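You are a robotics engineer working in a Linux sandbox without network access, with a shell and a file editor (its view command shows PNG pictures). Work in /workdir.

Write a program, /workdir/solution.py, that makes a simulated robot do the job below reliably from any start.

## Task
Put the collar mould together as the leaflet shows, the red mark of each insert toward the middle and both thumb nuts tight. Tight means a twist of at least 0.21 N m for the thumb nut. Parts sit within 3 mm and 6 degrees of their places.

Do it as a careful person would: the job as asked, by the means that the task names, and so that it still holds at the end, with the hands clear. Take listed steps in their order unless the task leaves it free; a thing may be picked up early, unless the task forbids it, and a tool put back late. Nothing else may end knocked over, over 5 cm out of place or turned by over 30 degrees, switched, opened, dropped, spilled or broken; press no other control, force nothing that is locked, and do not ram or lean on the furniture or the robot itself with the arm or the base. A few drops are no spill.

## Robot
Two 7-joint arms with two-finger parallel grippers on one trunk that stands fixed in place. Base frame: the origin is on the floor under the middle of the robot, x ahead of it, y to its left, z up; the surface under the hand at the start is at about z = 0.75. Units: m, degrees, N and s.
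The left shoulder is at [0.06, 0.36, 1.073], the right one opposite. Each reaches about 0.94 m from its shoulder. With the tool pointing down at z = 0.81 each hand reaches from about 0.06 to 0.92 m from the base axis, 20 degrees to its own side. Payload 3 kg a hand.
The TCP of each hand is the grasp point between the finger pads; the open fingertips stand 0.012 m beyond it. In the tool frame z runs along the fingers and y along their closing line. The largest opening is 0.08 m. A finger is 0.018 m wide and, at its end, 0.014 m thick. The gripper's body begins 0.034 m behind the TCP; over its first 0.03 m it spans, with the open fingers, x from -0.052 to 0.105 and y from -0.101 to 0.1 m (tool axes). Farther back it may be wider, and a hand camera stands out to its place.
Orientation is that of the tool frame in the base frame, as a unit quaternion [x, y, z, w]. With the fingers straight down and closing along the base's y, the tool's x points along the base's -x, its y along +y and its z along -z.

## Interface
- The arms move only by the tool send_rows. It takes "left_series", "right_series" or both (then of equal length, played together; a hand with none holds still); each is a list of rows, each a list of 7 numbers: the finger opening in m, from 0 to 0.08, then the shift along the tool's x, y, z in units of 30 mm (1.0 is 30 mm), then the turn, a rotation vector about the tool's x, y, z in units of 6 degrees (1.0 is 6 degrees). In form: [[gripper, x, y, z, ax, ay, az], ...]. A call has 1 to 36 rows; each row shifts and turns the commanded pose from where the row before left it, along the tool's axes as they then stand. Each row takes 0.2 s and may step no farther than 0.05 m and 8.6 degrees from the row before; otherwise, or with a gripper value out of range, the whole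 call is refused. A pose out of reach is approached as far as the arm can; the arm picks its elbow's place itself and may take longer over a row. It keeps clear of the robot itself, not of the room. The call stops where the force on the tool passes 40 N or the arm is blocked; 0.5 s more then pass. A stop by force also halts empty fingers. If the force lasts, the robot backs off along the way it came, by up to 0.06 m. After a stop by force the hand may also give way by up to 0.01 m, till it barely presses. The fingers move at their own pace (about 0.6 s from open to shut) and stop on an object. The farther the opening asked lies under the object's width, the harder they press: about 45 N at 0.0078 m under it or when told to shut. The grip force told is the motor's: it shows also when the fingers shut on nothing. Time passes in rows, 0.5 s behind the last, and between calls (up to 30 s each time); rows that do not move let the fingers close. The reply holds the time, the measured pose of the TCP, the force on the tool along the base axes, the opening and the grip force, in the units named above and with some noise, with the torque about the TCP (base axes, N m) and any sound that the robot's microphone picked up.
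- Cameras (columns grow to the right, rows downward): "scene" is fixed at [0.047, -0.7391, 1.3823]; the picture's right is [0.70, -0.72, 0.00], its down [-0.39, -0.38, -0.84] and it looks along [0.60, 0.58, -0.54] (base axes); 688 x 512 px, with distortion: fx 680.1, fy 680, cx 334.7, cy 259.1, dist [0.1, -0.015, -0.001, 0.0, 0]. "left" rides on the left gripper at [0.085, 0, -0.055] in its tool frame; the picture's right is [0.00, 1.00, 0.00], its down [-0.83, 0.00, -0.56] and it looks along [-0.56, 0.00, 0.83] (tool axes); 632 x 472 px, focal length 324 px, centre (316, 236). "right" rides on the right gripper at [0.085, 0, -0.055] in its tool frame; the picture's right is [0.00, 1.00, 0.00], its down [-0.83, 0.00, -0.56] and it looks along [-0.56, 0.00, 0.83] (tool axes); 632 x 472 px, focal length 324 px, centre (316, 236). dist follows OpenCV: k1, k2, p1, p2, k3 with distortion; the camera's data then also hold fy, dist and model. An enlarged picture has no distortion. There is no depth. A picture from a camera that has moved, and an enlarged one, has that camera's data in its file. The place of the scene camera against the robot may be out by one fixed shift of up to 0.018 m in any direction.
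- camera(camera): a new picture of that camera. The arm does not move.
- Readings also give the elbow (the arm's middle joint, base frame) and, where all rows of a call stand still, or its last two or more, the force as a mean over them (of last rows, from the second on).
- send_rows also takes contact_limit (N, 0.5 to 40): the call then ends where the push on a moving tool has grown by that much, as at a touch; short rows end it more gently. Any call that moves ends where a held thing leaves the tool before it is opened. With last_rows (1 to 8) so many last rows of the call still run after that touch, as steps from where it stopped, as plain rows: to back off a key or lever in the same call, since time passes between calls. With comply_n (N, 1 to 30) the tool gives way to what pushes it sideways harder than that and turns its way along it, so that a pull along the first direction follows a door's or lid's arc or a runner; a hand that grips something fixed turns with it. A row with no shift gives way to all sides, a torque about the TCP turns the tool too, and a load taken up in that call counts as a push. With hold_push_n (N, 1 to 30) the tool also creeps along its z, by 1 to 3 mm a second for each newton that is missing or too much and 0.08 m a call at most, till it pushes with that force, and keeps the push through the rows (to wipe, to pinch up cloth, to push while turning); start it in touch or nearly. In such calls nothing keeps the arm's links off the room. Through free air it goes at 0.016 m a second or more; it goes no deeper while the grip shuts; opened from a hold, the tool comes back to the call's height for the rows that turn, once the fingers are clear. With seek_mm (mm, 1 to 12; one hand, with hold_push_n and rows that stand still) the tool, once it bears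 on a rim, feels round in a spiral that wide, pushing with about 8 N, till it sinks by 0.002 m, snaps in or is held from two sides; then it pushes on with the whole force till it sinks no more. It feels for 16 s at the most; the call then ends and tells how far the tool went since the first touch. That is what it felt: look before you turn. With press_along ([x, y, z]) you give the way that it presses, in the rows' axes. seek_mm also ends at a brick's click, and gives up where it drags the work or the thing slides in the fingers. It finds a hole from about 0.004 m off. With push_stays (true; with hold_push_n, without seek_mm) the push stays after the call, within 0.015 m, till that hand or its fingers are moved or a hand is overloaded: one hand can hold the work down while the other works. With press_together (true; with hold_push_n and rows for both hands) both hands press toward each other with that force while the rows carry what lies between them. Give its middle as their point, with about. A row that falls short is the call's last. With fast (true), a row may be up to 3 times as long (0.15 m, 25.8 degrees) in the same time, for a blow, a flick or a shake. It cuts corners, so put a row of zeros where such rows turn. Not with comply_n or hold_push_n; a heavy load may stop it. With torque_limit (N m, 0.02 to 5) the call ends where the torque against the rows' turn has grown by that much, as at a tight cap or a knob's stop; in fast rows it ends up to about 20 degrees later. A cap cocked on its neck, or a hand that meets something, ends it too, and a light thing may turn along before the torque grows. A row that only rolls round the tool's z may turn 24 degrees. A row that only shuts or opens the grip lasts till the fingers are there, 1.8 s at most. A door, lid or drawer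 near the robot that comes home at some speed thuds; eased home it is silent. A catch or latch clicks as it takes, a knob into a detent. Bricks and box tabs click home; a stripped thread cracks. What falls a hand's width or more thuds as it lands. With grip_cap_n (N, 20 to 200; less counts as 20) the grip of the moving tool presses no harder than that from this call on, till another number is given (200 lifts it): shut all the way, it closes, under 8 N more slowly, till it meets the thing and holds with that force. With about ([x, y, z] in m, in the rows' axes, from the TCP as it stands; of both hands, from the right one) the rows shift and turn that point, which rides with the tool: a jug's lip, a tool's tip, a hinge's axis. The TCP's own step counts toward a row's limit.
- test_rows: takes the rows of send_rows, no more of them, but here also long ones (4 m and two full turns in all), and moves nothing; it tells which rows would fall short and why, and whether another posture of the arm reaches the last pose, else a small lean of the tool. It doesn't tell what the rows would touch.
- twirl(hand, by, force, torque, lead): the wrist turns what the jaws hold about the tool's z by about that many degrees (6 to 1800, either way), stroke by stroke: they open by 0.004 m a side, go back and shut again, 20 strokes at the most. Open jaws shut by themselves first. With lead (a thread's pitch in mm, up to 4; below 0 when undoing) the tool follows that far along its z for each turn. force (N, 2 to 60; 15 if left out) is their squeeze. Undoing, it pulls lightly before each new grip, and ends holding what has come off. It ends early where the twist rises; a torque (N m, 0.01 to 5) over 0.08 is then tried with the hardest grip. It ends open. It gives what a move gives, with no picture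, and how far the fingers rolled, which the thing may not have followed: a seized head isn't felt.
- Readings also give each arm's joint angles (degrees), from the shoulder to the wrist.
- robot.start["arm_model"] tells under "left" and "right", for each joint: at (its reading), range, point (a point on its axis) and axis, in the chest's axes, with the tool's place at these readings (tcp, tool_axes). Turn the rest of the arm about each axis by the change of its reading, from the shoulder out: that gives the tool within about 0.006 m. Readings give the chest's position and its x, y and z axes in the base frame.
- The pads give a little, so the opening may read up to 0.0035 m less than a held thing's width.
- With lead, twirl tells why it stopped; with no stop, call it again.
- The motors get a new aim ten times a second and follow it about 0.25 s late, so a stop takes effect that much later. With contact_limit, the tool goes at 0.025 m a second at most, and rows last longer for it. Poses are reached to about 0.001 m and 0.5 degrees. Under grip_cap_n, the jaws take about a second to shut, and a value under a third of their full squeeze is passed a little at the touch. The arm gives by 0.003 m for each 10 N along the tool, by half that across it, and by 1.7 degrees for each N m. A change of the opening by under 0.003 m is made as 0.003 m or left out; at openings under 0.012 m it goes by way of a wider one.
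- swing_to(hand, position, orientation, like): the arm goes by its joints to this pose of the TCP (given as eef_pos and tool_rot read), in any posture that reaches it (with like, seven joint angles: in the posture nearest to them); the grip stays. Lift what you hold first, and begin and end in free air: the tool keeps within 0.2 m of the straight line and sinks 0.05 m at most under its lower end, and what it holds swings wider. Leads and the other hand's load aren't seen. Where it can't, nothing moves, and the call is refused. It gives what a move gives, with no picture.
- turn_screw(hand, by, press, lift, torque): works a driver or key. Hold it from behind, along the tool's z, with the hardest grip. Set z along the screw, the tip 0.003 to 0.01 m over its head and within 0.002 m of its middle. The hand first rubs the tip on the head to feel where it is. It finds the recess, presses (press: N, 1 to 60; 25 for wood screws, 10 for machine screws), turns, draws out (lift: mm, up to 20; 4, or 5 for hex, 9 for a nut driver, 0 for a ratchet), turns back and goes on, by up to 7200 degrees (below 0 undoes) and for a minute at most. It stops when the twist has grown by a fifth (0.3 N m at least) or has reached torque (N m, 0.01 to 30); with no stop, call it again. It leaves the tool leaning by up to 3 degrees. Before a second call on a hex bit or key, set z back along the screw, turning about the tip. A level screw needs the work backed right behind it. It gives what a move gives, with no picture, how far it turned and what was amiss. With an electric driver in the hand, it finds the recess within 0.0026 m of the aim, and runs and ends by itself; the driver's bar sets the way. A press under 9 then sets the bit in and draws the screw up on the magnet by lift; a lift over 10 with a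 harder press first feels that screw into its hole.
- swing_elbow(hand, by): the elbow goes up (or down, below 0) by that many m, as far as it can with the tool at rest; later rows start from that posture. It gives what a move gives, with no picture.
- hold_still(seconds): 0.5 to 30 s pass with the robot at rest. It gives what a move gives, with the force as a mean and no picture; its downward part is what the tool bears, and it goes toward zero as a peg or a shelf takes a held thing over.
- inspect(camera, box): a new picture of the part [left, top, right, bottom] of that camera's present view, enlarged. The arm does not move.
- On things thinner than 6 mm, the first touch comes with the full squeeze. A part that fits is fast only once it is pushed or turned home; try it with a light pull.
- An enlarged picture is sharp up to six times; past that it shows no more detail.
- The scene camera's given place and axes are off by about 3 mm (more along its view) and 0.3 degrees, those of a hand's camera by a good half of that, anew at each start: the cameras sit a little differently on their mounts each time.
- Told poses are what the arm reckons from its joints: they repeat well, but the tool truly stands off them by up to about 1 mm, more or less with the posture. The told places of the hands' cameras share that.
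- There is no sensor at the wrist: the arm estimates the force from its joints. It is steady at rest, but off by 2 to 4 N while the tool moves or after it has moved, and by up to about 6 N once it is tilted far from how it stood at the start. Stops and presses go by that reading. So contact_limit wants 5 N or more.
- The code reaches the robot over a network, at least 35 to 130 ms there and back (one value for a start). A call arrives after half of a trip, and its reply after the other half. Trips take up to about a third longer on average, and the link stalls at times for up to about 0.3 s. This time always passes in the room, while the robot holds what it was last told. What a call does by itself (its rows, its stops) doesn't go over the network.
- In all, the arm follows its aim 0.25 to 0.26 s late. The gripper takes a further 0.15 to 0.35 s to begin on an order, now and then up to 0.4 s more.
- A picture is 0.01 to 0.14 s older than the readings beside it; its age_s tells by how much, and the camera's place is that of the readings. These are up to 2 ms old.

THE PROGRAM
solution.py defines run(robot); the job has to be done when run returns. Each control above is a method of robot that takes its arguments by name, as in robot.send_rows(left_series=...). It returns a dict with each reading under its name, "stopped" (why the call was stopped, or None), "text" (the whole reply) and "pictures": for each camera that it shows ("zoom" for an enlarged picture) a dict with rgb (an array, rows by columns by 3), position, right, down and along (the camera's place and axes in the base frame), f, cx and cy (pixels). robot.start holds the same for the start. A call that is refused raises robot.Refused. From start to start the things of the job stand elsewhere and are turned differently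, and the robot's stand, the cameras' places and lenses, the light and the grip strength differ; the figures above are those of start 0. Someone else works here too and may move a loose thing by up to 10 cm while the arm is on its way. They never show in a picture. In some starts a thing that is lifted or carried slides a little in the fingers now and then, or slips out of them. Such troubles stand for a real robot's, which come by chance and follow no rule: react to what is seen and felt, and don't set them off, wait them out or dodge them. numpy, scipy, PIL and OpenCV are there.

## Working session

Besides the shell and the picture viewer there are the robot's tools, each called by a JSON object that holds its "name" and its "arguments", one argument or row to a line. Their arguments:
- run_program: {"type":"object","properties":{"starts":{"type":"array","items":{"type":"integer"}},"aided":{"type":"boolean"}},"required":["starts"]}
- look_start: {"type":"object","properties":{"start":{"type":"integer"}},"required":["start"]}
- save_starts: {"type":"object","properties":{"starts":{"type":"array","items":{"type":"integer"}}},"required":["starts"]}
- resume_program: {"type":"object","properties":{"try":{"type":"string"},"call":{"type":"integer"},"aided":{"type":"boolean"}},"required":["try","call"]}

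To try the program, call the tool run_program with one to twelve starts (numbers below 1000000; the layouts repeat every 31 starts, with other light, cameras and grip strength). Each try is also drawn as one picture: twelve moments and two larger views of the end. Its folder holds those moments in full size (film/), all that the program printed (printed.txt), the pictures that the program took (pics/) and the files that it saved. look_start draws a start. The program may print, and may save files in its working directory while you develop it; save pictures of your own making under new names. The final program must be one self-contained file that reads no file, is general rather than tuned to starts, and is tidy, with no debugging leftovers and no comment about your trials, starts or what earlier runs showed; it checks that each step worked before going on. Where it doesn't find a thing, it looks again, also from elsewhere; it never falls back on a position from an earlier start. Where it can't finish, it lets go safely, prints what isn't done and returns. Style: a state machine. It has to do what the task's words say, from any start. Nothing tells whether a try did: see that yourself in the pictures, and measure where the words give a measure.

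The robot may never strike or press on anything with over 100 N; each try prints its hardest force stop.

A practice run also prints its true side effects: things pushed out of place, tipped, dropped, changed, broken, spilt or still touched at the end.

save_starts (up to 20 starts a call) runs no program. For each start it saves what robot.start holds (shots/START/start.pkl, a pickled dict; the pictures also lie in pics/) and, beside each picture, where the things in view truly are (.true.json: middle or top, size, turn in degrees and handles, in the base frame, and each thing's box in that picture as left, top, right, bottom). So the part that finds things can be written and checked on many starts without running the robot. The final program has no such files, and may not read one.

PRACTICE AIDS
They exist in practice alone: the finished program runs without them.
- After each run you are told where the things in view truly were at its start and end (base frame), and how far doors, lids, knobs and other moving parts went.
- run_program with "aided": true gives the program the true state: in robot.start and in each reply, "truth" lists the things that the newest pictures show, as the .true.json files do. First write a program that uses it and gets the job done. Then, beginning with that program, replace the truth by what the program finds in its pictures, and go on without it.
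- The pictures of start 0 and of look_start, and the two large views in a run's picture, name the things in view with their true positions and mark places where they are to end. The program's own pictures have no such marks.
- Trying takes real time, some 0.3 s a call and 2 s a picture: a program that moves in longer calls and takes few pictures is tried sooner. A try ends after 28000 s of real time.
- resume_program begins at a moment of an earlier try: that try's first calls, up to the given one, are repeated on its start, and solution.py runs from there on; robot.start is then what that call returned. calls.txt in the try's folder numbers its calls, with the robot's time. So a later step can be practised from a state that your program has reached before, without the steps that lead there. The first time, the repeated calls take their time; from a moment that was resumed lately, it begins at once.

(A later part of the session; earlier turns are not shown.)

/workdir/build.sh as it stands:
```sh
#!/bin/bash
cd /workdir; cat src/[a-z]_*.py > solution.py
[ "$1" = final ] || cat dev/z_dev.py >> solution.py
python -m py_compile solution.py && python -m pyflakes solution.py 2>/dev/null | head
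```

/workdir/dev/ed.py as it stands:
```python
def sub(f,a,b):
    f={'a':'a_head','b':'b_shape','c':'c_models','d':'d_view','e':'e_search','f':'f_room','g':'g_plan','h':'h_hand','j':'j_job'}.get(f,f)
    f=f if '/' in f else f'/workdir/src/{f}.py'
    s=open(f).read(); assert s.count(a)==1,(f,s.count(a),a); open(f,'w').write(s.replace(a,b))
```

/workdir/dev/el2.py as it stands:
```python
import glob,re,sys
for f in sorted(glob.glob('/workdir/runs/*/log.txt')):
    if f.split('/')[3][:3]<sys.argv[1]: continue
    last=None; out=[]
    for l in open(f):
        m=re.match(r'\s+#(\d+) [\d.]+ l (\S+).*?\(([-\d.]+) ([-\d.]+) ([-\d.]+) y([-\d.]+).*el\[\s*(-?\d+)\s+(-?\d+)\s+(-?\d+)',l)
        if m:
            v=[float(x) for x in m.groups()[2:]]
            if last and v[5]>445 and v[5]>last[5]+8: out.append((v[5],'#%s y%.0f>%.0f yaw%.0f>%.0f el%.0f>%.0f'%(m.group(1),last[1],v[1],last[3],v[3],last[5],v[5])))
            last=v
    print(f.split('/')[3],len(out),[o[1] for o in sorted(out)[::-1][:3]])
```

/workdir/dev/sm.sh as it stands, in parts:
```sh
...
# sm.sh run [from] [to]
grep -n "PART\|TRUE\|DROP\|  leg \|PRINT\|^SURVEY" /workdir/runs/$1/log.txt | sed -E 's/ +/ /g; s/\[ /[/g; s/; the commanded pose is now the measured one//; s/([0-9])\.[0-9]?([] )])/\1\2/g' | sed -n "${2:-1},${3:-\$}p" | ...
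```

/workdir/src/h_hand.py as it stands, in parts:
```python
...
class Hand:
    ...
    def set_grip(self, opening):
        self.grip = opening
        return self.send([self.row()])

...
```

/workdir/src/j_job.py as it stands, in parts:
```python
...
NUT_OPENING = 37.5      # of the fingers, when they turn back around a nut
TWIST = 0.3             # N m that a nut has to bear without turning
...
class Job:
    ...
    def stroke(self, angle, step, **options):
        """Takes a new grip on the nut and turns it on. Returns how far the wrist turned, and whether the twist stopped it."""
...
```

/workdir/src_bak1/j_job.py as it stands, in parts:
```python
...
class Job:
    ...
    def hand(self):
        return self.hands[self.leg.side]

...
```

{"name": "run_program", "arguments": {
  "starts": [2,5,6,9,11,12,13,15],
  "aided": true
}}

```text
start 2: the program ran to its end; ended at 557 s after 377 calls; force stops 0; side effects: none; picture: runs/032_start2/film.png
truly, at the start (base frame, m): mould base middle [0.694, -0.025, 0.785], turned -82.0 degrees; cavity insert middle [0.557, 0.062, 0.763], turned -110.0 degrees; core pin middle [0.741, -0.191, 0.774], turned -91.0 degrees; guide pin middle [0.671, -0.332, 0.77], turned 153.0 degrees; cavity insert middle [0.845, 0.257, 0.763], turned 34.0 degrees; core pin middle [0.74, -0.23, 0.774], turned -91.0 degrees; guide pin middle [0.537, 0.002, 0.77], turned -120.0 degrees; cover plate middle [0.583, 0.24, 0.756], turned -97.0 degrees; sprue bush middle [0.559, -0.164, 0.761], turned 164.0 degrees; thumb nut middle [0.61, -0.337, 0.759], turned -155.0 degrees; thumb nut middle [0.66, -0.43, 0.759], turned -117.0 degrees; pin block middle [0.739, -0.275, 0.758], turned -91.0 degrees; leaflet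 middle [0.897, -0.053, 0.883], turned -91.0 degrees
truly, at the end (base frame, m): mould base middle [0.693, -0.026, 0.785], turned -83.0 degrees; cavity insert middle [0.698, -0.061, 0.779], turned 97.0 degrees; core pin middle [0.689, 0.011, 0.786], turned -82.0 degrees; guide pin middle [0.684, 0.048, 0.786], turned 161.0 degrees; cavity insert middle [0.689, 0.01, 0.779], turned -83.0 degrees; core pin middle [0.698, -0.061, 0.787], turned -84.0 degrees; guide pin middle [0.702, -0.099, 0.786], turned -114.0 degrees; cover plate middle [0.693, -0.025, 0.798], turned -83.0 degrees; sprue bush middle [0.693, -0.025, 0.804], turned 171.0 degrees; thumb nut middle [0.706, -0.123, 0.813], turned -168.0 degrees; thumb nut middle [0.681, 0.072, 0.813], turned -128.0 degrees; pin block middle [0.739, -0.276, 0.758], turned -91.0 degrees
the cavity insert is in its place
the cavity insert is in its place
the core pin is in its place
the core pin is in its place
the guide pin is in its place
the guide pin is in its place
the cover plate is in its place
the sprue bush is in its place
the thumb nut is in its place
the thumb nut is tight
the thumb nut is in its place
the thumb nut is tight
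the mould is together and both nuts are tight
t=557

start 5: the program ran to its end; ended at 502 s after 374 calls; force stops 0; side effects: none; picture: runs/032_start5/film.png
truly, at the start (base frame, m): mould base middle [0.59, -0.032, 0.785], turned 101.0 degrees; cavity insert middle [0.667, 0.144, 0.763], turned -167.0 degrees; core pin middle [0.627, -0.196, 0.774], turned -85.0 degrees; guide pin middle [0.788, -0.403, 0.77], turned 153.0 degrees; cavity insert middle [0.802, 0.238, 0.763], turned -16.0 degrees; core pin middle [0.63, -0.235, 0.774], turned -85.0 degrees; guide pin middle [0.559, -0.356, 0.77], turned 161.0 degrees; cover plate middle [0.521, 0.241, 0.756], turned -105.0 degrees; sprue bush middle [0.485, -0.451, 0.761], turned 160.0 degrees; thumb nut middle [0.745, -0.319, 0.759], turned -92.0 degrees; thumb nut middle [0.512, -0.332, 0.759], turned 137.0 degrees; leaflet middle [0.848, -0.028, 0.883], turned -84.0 degrees; pin block middle [0.634, -0.28, 0.758], turned -85.0 degrees
truly, at the end (base frame, m): mould base middle [0.591, -0.032, 0.785], turned 101.0 degrees; core pin middle [0.598, -0.067, 0.786], turned -80.0 degrees; guide pin middle [0.577, 0.041, 0.786], turned 149.0 degrees; core pin middle [0.585, 0.004, 0.786], turned -80.0 degrees; guide pin middle [0.605, -0.104, 0.786], turned 157.0 degrees; cover plate middle [0.591, -0.031, 0.798], turned -79.0 degrees; sprue bush middle [0.591, -0.031, 0.804], turned 156.0 degrees; thumb nut middle [0.609, -0.128, 0.813], turned -114.0 degrees; thumb nut middle [0.573, 0.065, 0.813], turned 110.0 degrees; pin block middle [0.633, -0.28, 0.758], turned -85.0 degrees
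the cavity insert is in its place
the cavity insert is in its place
the core pin is in its place
the core pin is in its place
the guide pin is in its place
the guide pin is in its place
the cover plate is in its place
the sprue bush is in its place
the thumb nut is in its place
the thumb nut is tight
the thumb nut is in its place
the thumb nut is tight
the mould is together and both nuts are tight
t=502

start 6: the program ran to its end; ended at 552 s after 394 calls; force stops 0; side effects: none; picture: runs/032_start6/film.png
truly, at the start (base frame, m): mould base middle [0.743, 0.004, 0.785], turned -90.0 degrees; cavity insert middle [0.61, -0.011, 0.763], turned 177.0 degrees; core pin middle [0.741, -0.16, 0.774], turned -79.0 degrees; guide pin middle [0.798, -0.271, 0.77], turned 45.0 degrees; cavity insert middle [0.711, 0.285, 0.763], turned 118.0 degrees; core pin middle [0.748, -0.199, 0.774], turned -79.0 degrees; guide pin middle [0.79, -0.38, 0.77], turned -113.0 degrees; cover plate middle [0.61, 0.203, 0.756], turned -93.0 degrees; sprue bush middle [0.661, -0.411, 0.761], turned 58.0 degrees; thumb nut middle [0.607, -0.07, 0.759], turned 15.0 degrees; thumb nut middle [0.641, -0.353, 0.759], turned -103.0 degrees; pin block middle [0.757, -0.243, 0.758], turned -79.0 degrees
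truly, at the end (base frame, m): mould base middle [0.702, -0.007, 0.785], turned -90.0 degrees; core pin middle [0.702, 0.03, 0.786], turned -74.0 degrees; guide pin middle [0.702, 0.067, 0.786], turned 90.0 degrees; core pin middle [0.703, -0.042, 0.786], turned -75.0 degrees; guide pin middle [0.703, -0.08, 0.786], turned -113.0 degrees; cover plate middle [0.703, -0.007, 0.798], turned -90.0 degrees; sprue bush middle [0.703, -0.006, 0.804], turned 58.0 degrees; thumb nut middle [0.702, 0.091, 0.813], turned -4.0 degrees; thumb nut middle [0.702, -0.105, 0.813], turned -130.0 degrees; pin block middle [0.757, -0.243, 0.758], turned -79.0 degrees
the cavity insert is in its place
the cavity insert is in its place
the core pin is in its place
the core pin is in its place
the guide pin is in its place
the guide pin is in its place
the cover plate is in its place
the sprue bush is in its place
the thumb nut is in its place
the thumb nut is tight
the thumb nut is in its place
the thumb nut is tight
the mould is together and both nuts are tight
t=552

start 9: the program ran to its end; ended at 521 s after 374 calls; force stops 0; side effects: none; picture: runs/032_start9/film.png
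truly, at the start (base frame, m): mould base middle [0.708, 0.093, 0.785], turned -70.0 degrees; cavity insert middle [0.68, 0.306, 0.763], turned -6.0 degrees; core pin middle [0.68, -0.068, 0.774], turned -94.0 degrees; guide pin middle [0.751, -0.223, 0.77], turned 77.0 degrees; cavity insert middle [0.708, 0.436, 0.763], turned -87.0 degrees; core pin middle [0.677, -0.107, 0.774], turned -94.0 degrees; guide pin middle [0.535, -0.065, 0.77], turned -148.0 degrees; cover plate middle [0.555, 0.402, 0.756], turned -90.0 degrees; sprue bush middle [0.777, -0.181, 0.761], turned 133.0 degrees; thumb nut middle [0.572, 0.162, 0.759], turned 100.0 degrees; thumb nut middle [0.589, -0.106, 0.759], turned 5.0 degrees; pin block middle [0.674, -0.152, 0.758], turned -94.0 degrees
truly, at the end (base frame, m): mould base middle [0.681, 0.094, 0.785], turned -70.0 degrees; core pin middle [0.694, 0.06, 0.786], turned -85.0 degrees; guide pin middle [0.657, 0.163, 0.786], turned 82.0 degrees; cavity insert middle [0.694, 0.06, 0.779], turned 110.0 degrees; core pin middle [0.67, 0.128, 0.786], turned -86.0 degrees; guide pin middle [0.706, 0.024, 0.786], turned -143.0 degrees; cover plate middle [0.682, 0.093, 0.798], turned -71.0 degrees; sprue bush middle [0.682, 0.093, 0.804], turned 137.0 degrees; thumb nut middle [0.648, 0.186, 0.813], turned 89.0 degrees; thumb nut middle [0.714, 0.002, 0.813], turned -3.0 degrees; pin block middle [0.674, -0.152, 0.758], turned -94.0 degrees
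the cavity insert is in its place
the cavity insert is in its place
the core pin is in its place
the core pin is in its place
the guide pin is in its place
the guide pin is in its place
the cover plate is in its place
the sprue bush is in its place
the thumb nut is in its place
the thumb nut is tight
the thumb nut is in its place
the thumb nut is tight
the mould is together and both nuts are tight
t=520

start 11: the program ran to its end; ended at 540 s after 386 calls; force stops 1, the hardest at 40 N; side effects: none; picture: runs/032_start11/film.png
truly, at the start (base frame, m): mould base middle [0.808, 0.057, 0.785], turned -74.0 degrees; cavity insert middle [0.843, 0.239, 0.763], turned 49.0 degrees; core pin middle [0.674, -0.158, 0.774], turned -51.0 degrees; guide pin middle [0.836, -0.142, 0.77], turned -77.0 degrees; cavity insert middle [0.781, 0.481, 0.763], turned 15.0 degrees; core pin middle [0.699, -0.189, 0.774], turned -51.0 degrees; guide pin middle [0.652, 0.053, 0.77], turned -26.0 degrees; cover plate middle [0.677, 0.411, 0.756], turned -94.0 degrees; sprue bush middle [0.645, 0.008, 0.761], turned -83.0 degrees; thumb nut middle [0.868, -0.324, 0.759], turned 122.0 degrees; thumb nut middle [0.84, -0.415, 0.759], turned 120.0 degrees; pin block middle [0.727, -0.224, 0.758], turned -51.0 degrees
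truly, at the end (base frame, m): mould base middle [0.722, 0.058, 0.785], turned -73.0 degrees; cavity insert middle [0.712, 0.093, 0.779], turned -73.0 degrees; core pin middle [0.733, 0.024, 0.787], turned -43.0 degrees; guide pin middle [0.701, 0.129, 0.786], turned -45.0 degrees; cavity insert middle [0.733, 0.024, 0.779], turned 107.0 degrees; core pin middle [0.713, 0.093, 0.786], turned -58.0 degrees; guide pin middle [0.743, -0.013, 0.786], turned 56.0 degrees; cover plate middle [0.722, 0.057, 0.798], turned -74.0 degrees; sprue bush middle [0.723, 0.058, 0.804], turned -111.0 degrees; thumb nut middle [0.694, 0.152, 0.813], turned 98.0 degrees; thumb nut middle [0.75, -0.036, 0.813], turned 96.0 degrees; pin block middle [0.727, -0.224, 0.758], turned -51.0 degrees
the cavity insert is in its place
the cavity insert is in its place
the core pin is in its place
the core pin is in its place
the guide pin is in its place
the guide pin is in its place
the cover plate is in its place
the sprue bush is in its place
the thumb nut is in its place
the thumb nut is tight
the thumb nut is in its place
the thumb nut is tight
the mould is together and both nuts are tight
t=540

start 12: the program ran to its end; ended at 468 s after 341 calls; force stops 0; side effects: none; picture: runs/032_start12/film.png
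truly, at the start (base frame, m): mould base middle [0.66, 0.171, 0.785], turned 168.0 degrees; cavity insert middle [0.739, 0.302, 0.763], turned 155.0 degrees; core pin middle [0.673, -0.013, 0.774], turned -82.0 degrees; guide pin middle [0.53, -0.137, 0.77], turned 67.0 degrees; cavity insert middle [0.756, 0.379, 0.763], turned 178.0 degrees; core pin middle [0.678, -0.051, 0.774], turned -82.0 degrees; guide pin middle [0.563, 0.049, 0.77], turned -89.0 degrees; cover plate middle [0.567, 0.45, 0.756], turned -96.0 degrees; sprue bush middle [0.797, -0.149, 0.761], turned 13.0 degrees; thumb nut middle [0.643, 0.042, 0.759], turned -160.0 degrees; thumb nut middle [0.581, -0.268, 0.759], turned -144.0 degrees; pin block middle [0.684, -0.096, 0.758], turned -82.0 degrees
truly, at the end (base frame, m): mould base middle [0.66, 0.171, 0.785], turned 168.0 degrees; cavity insert middle [0.695, 0.163, 0.779], turned 168.0 degrees; core pin middle [0.695, 0.163, 0.786], turned -86.0 degrees; guide pin middle [0.588, 0.186, 0.786], turned 71.0 degrees; cavity insert middle [0.625, 0.178, 0.779], turned -12.0 degrees; core pin middle [0.625, 0.178, 0.786], turned -87.0 degrees; guide pin middle [0.733, 0.155, 0.786], turned -86.0 degrees; cover plate middle [0.661, 0.17, 0.798], turned -12.0 degrees; sprue bush middle [0.661, 0.17, 0.804], turned 16.0 degrees; thumb nut middle [0.756, 0.151, 0.813], turned 179.0 degrees; thumb nut middle [0.564, 0.191, 0.813], turned -161.0 degrees; pin block middle [0.684, -0.096, 0.758], turned -82.0 degrees
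the cavity insert is in its place
the cavity insert is in its place
the core pin is in its place
the core pin is in its place
the guide pin is in its place
the guide pin is in its place
the cover plate is in its place
the sprue bush is in its place
the thumb nut is in its place
the thumb nut is tight
the thumb nut is in its place
the thumb nut is tight
the mould is together and both nuts are tight
t=468

start 13: the program ran to its end; ended at 522 s after 383 calls; force stops 0; side effects: none; picture: runs/032_start13/film.png
truly, at the start (base frame, m): mould base middle [0.758, 0.067, 0.785], turned -95.0 degrees; cavity insert middle [0.764, 0.297, 0.763], turned 2.0 degrees; core pin middle [0.675, -0.151, 0.774], turned -72.0 degrees; guide pin middle [0.764, -0.369, 0.77], turned 5.0 degrees; cavity insert middle [0.791, 0.385, 0.763], turned 22.0 degrees; core pin middle [0.687, -0.188, 0.774], turned -72.0 degrees; guide pin middle [0.698, -0.401, 0.77], turned -90.0 degrees; cover plate middle [0.627, 0.196, 0.756], turned -94.0 degrees; sprue bush middle [0.801, -0.098, 0.761], turned -79.0 degrees; thumb nut middle [0.642, -0.02, 0.759], turned 64.0 degrees; thumb nut middle [0.587, -0.167, 0.759], turned 45.0 degrees; pin block middle [0.701, -0.231, 0.758], turned -72.0 degrees; leaflet middle [0.94, 0.081, 0.883], turned -91.0 degrees
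truly, at the end (base frame, m): mould base middle [0.731, 0.015, 0.785], turned -95.0 degrees; cavity insert middle [0.734, 0.051, 0.779], turned -95.0 degrees; core pin middle [0.728, -0.021, 0.786], turned -66.0 degrees; guide pin middle [0.725, -0.059, 0.786], turned 15.0 degrees; cavity insert middle [0.728, -0.02, 0.779], turned 85.0 degrees; core pin middle [0.735, 0.051, 0.786], turned -81.0 degrees; guide pin middle [0.738, 0.089, 0.786], turned -81.0 degrees; cover plate middle [0.731, 0.014, 0.798], turned -95.0 degrees; sprue bush middle [0.731, 0.014, 0.804], turned -55.0 degrees; thumb nut middle [0.74, 0.113, 0.813], turned 43.0 degrees; thumb nut middle [0.722, -0.083, 0.813], turned 14.0 degrees; pin block middle [0.701, -0.231, 0.758], turned -72.0 degrees
the cavity insert is in its place
the cavity insert is in its place
the core pin is in its place
the core pin is in its place
the guide pin is in its place
the guide pin is in its place
the cover plate is in its place
the sprue bush is in its place
the thumb nut is in its place
the thumb nut is tight
the thumb nut is in its place
the thumb nut is tight
the mould is together and both nuts are tight
t=522

start 15: the program ran to its end; ended at 561 s after 370 calls; force stops 0; side effects: none; picture: runs/032_start15/film.png
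truly, at the start (base frame, m): mould base middle [0.599, 0.031, 0.785], turned 6.0 degrees; cavity insert middle [0.689, 0.14, 0.763], turned -96.0 degrees; core pin middle [0.492, -0.099, 0.774], turned -76.0 degrees; guide pin middle [0.719, -0.072, 0.77], turned 113.0 degrees; cavity insert middle [0.687, 0.328, 0.763], turned 91.0 degrees; core pin middle [0.502, -0.137, 0.774], turned -76.0 degrees; guide pin middle [0.689, -0.143, 0.77], turned 3.0 degrees; cover plate middle [0.575, 0.253, 0.756], turned -95.0 degrees; sprue bush middle [0.662, -0.061, 0.761], turned -136.0 degrees; thumb nut middle [0.734, -0.229, 0.759], turned 106.0 degrees; thumb nut middle [0.635, -0.26, 0.759], turned 170.0 degrees; pin block middle [0.513, -0.181, 0.758], turned -76.0 degrees; leaflet middle [0.854, 0.054, 0.883], turned -93.0 degrees
truly, at the end (base frame, m): mould base middle [0.599, 0.031, 0.785], turned 6.0 degrees; cavity insert middle [0.634, 0.035, 0.779], turned -174.0 degrees; core pin middle [0.563, 0.027, 0.786], turned -70.0 degrees; guide pin middle [0.672, 0.038, 0.786], turned 134.0 degrees; cavity insert middle [0.563, 0.027, 0.779], turned 6.0 degrees; core pin middle [0.634, 0.034, 0.786], turned -70.0 degrees; guide pin middle [0.525, 0.024, 0.786], turned -6.0 degrees; cover plate middle [0.598, 0.03, 0.798], turned -174.0 degrees; sprue bush middle [0.598, 0.03, 0.804], turned -146.0 degrees; thumb nut middle [0.501, 0.021, 0.813], turned 91.0 degrees; thumb nut middle [0.696, 0.04, 0.813], turned 150.0 degrees; pin block middle [0.513, -0.181, 0.758], turned -75.0 degrees
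the cavity insert is in its place
release: the left hand fell short
the core pin is in its place
the core pin is in its place
the guide pin is in its place
the guide pin is in its place
the cover plate is in its place
the sprue bush is in its place
the thumb nut is in its place
the thumb nut is tight
the thumb nut is in its place
the thumb nut is tight
the mould is together and both nuts are tight
t=561
```

```bash
cd /workdir; for s in 2 5 9 11 13; do echo == $s; grep -h "STROKE\|is tight" runs/032_start$s/log.txt | sed -E 's/ +STROKE //; s/turned //; s/nut yaw //; s/stop /s/; s/ z 0.8/ z/; s/\.0 / /' | tr '\n' '|' | sed 's/PRINT the thumb nut is tight|/\n/g'; grep -m1 "'torque_limit': 0.3}" runs/032_start$s/log.txt | grep -o " g[0-9]* "; done; grep -n "passed its limit" -B4 -A2 runs/032_start11/log.txt | cut -c1-190;  grep -n "fell short" -B6 -A2 runs/032_start15/log.txt | cut -c1-250; python dev/el2.py 032
```

```text
== 2
260 260 s0 -47 z2|260 260 s0 53 z19|260 260 s0 153 z18|260 260 s0 -107 z17|260 260 s0 -7 z16|260 260 s0 93 z15|260 260 s0 -167 z14|100 100 s0 93 z14|100 100 s0 -7 z13|100 100 s0 -107 z13|100 61 s1 -167 z13|100 61 s1 -168 z13|100 2 s1 -168 z13|100 20 s1 -168 z13|
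260 260 s0 -10 z2|260 260 s0 90 z19|260 260 s0 -171 z18|260 260 s0 -71 z17|260 260 s0 28 z16|260 260 s0 128 z15|260 260 s0 -130 z14|260 260 s0 -30 z13|100 99 s0 -126 z13|100 11 s1 -128 z13|100 11 s1 -128 z13|
 g22 
== 5
260 260 s0 5 z2|260 260 s0 105 z19|260 260 s0 -155 z18|260 260 s0 -53 z17|260 260 s0 46 z16|260 260 s0 146 z15|260 260 s0 -115 z14|260 260 s0 -16 z13|100 96 s1 -110 z13|100 15 s1 -119 z13|100 2 s1 -114 z13|
260 260 s0 -125 z2|260 261 s0 -26 z19|260 260 s0 75 z18|260 260 s0 174 z17|260 260 s0 -86 z16|260 260 s0 13 z15|260 260 s0 113 z14|260 260 s0 -148 z13|100 94 s1 117 z13|100 3 s1 111 z13|100 8 s1 110 z13|
 g36 
== 9
260 260 s0 110 z2|260 260 s0 -151 z19|260 260 s0 -51 z18|260 260 s0 48 z17|260 260 s0 148 z16|260 260 s0 -112 z15|260 260 s0 -13 z14|100 100 s0 -112 z14|100 100 s0 147 z13|100 100 s0 48 z13|100 58 s1 -2 z13|100 9 s1 -3 z13|
260 260 s0 -155 z2|260 260 s0 -55 z19|260 260 s0 45 z18|260 260 s0 145 z17|260 260 s0 -114 z16|260 260 s0 -15 z15|260 260 s0 89 z14|260 261 s0 -171 z13|100 98 s1 93 z13|100 14 s1 89 z13|100 14 s1 89 z13|
 g29 
== 11
260 260 s0 -140 z2|260 260 s0 -40 z19|260 260 s0 60 z18|260 260 s0 160 z17|260 260 s0 -100 z16|260 260 s0 -1 z15|260 164 s1 -155 z15|100 99 s0 105 z14|100 100 s0 5 z14|100 100 s0 -95 z13|100 100 s0 165 z13|100 70 s1 98 z13|100 1 s1 97 z13|100 3 s1 95 z13|
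260 260 s0 -137 z2|260 260 s0 -38 z19|260 260 s0 62 z18|260 260 s0 162 z17|260 260 s0 -98 z16|260 260 s0 1 z15|260 260 s0 100 z14|100 100 s0 0 z14|100 100 s0 -100 z13|100 100 s0 160 z13|100 64 s1 106 z13|100 2 s1 101 z13|100 1 s1 98 z13|
 g45 
== 13
260 261 s0 138 z2|260 259 s0 -121 z19|260 260 s0 -22 z18|260 260 s0 78 z17|260 260 s0 178 z16|260 260 s0 -82 z15|260 260 s0 17 z14|100 100 s0 -83 z14|100 100 s0 177 z13|100 100 s0 77 z13|100 62 s1 14 z13|100 19 s1 13 z13|100 4 s1 13 z13|
260 260 s0 158 z2|260 260 s0 -102 z19|260 260 s0 -2 z18|260 260 s0 97 z17|260 260 s0 -163 z16|260 260 s0 -63 z15|260 260 s0 38 z14|100 100 s0 -62 z14|100 100 s0 -162 z13|100 99 s0 98 z13|100 54 s1 44 z13|100 10 s1 43 z13|
 g31 
112-LOWER t=116 call 87
113-  #88 117.6 l send_2  (712.1 94.2 66.2 y-72.9 t10.4) o43.9 g45 F[ 0  1 -2] T0.08 el[322 267 495]  
114-  #89 118.3 l send_1  (711.3 94.8 60.3 y-72.9 t10.5) o43.9 g45 F[-1  1 -2] T0.04 el[323 266 492]  
115-  #90 119.6 l send_6 {'contact_limit': 8} (712.1 93.5 55.2 y-72.9 t9.8) o43.9 g45 F[-1  0 -4] T-0.05 el[325 264 488] stopped in row 4 (left hand): the force on the tool changed by as muc
116:  #91 126.0 l send_5 {'hold_push_n': 10, 'seek_mm': 3} (711.9 92.8 43.6 y-73.2 t10.1) o43.9 g45 F[ 0  1 -2] T-0.04 el[329 264 481] stopped in row 5 (left hand): the force on the tool pas
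117-RELEASE t=126 call 91
118-  #92 127.2 l send_1  (711.9 92.7 43.6 y-73.2 t10.1) o60.1 g0 F[-1  0  0] T-0.02 el[329 264 481]  {'stops so far': '1, the hardest at 40 N'}
79-  #59 88.8 l send_6 {'contact_limit': 8} (634.2 34.0 54.7 y-174.0 t0.4) o43.7 g39 F[ 1  0 -3] T-0.07 el[313 264 506] stopped in row 4 (left hand): the force on the tool changed by as much as was asked; the commanded pose now lies on the row's line
80-  #60 106.6 l send_5 {'hold_push_n': 10, 'seek_mm': 3} (633.1 34.7 42.8 y-174.2 t0.3) o43.7 g39 F[ 2 -8  6] T0.20 el[317 265 500]  {'the left tool went since the first touch': [-0.0012, 0.0005, 0.0]}
81-RELEASE t=107 call 60
82-  #61 108.7 l send_1  (633.2 34.7 42.9 y-174.2 t0.2) o59.8 g0 F[0 0 1] T0.08 el[317 265 500]  
83-  #62 110.3 l send_5  (632.7 39.4 83.9 y-174.2 t0.2) o59.8 g0 F[ 0  0 -1] T0.01 el[303 274 523]  
84-  #63 111.2 l send_1  (632.7 43.5 79.7 y-174.2 t0.2) o59.8 g0 F[0 0 0] T0.06 el[304 275 523]  
85:PRINT release: the left hand fell short
86-RECOVER t=111 call 63
87-SURVEY t=111 call 63
032_start11 1 ['#46 y424>482 yaw-117>-168 el406>455']
032_start12 0 []
032_start13 0 []
032_start15 0 []
032_start2 0 []
032_start5 0 []
032_start6 0 []
032_start9 0 []
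```

```bash
cd /workdir/dev && cat > e4.py <<'EOF'
from ed import sub
sub('j','''                break
        hand.set_grip(NUT_OPENING + 5)
''','''                self.stroke(50, 4, torque_limit=1.5 * TWIST)
                break
        hand.set_grip(NUT_OPENING + 5)
''')
EOF
python e4.py; cd ..; ./build.sh
```

```text
(no output)
```

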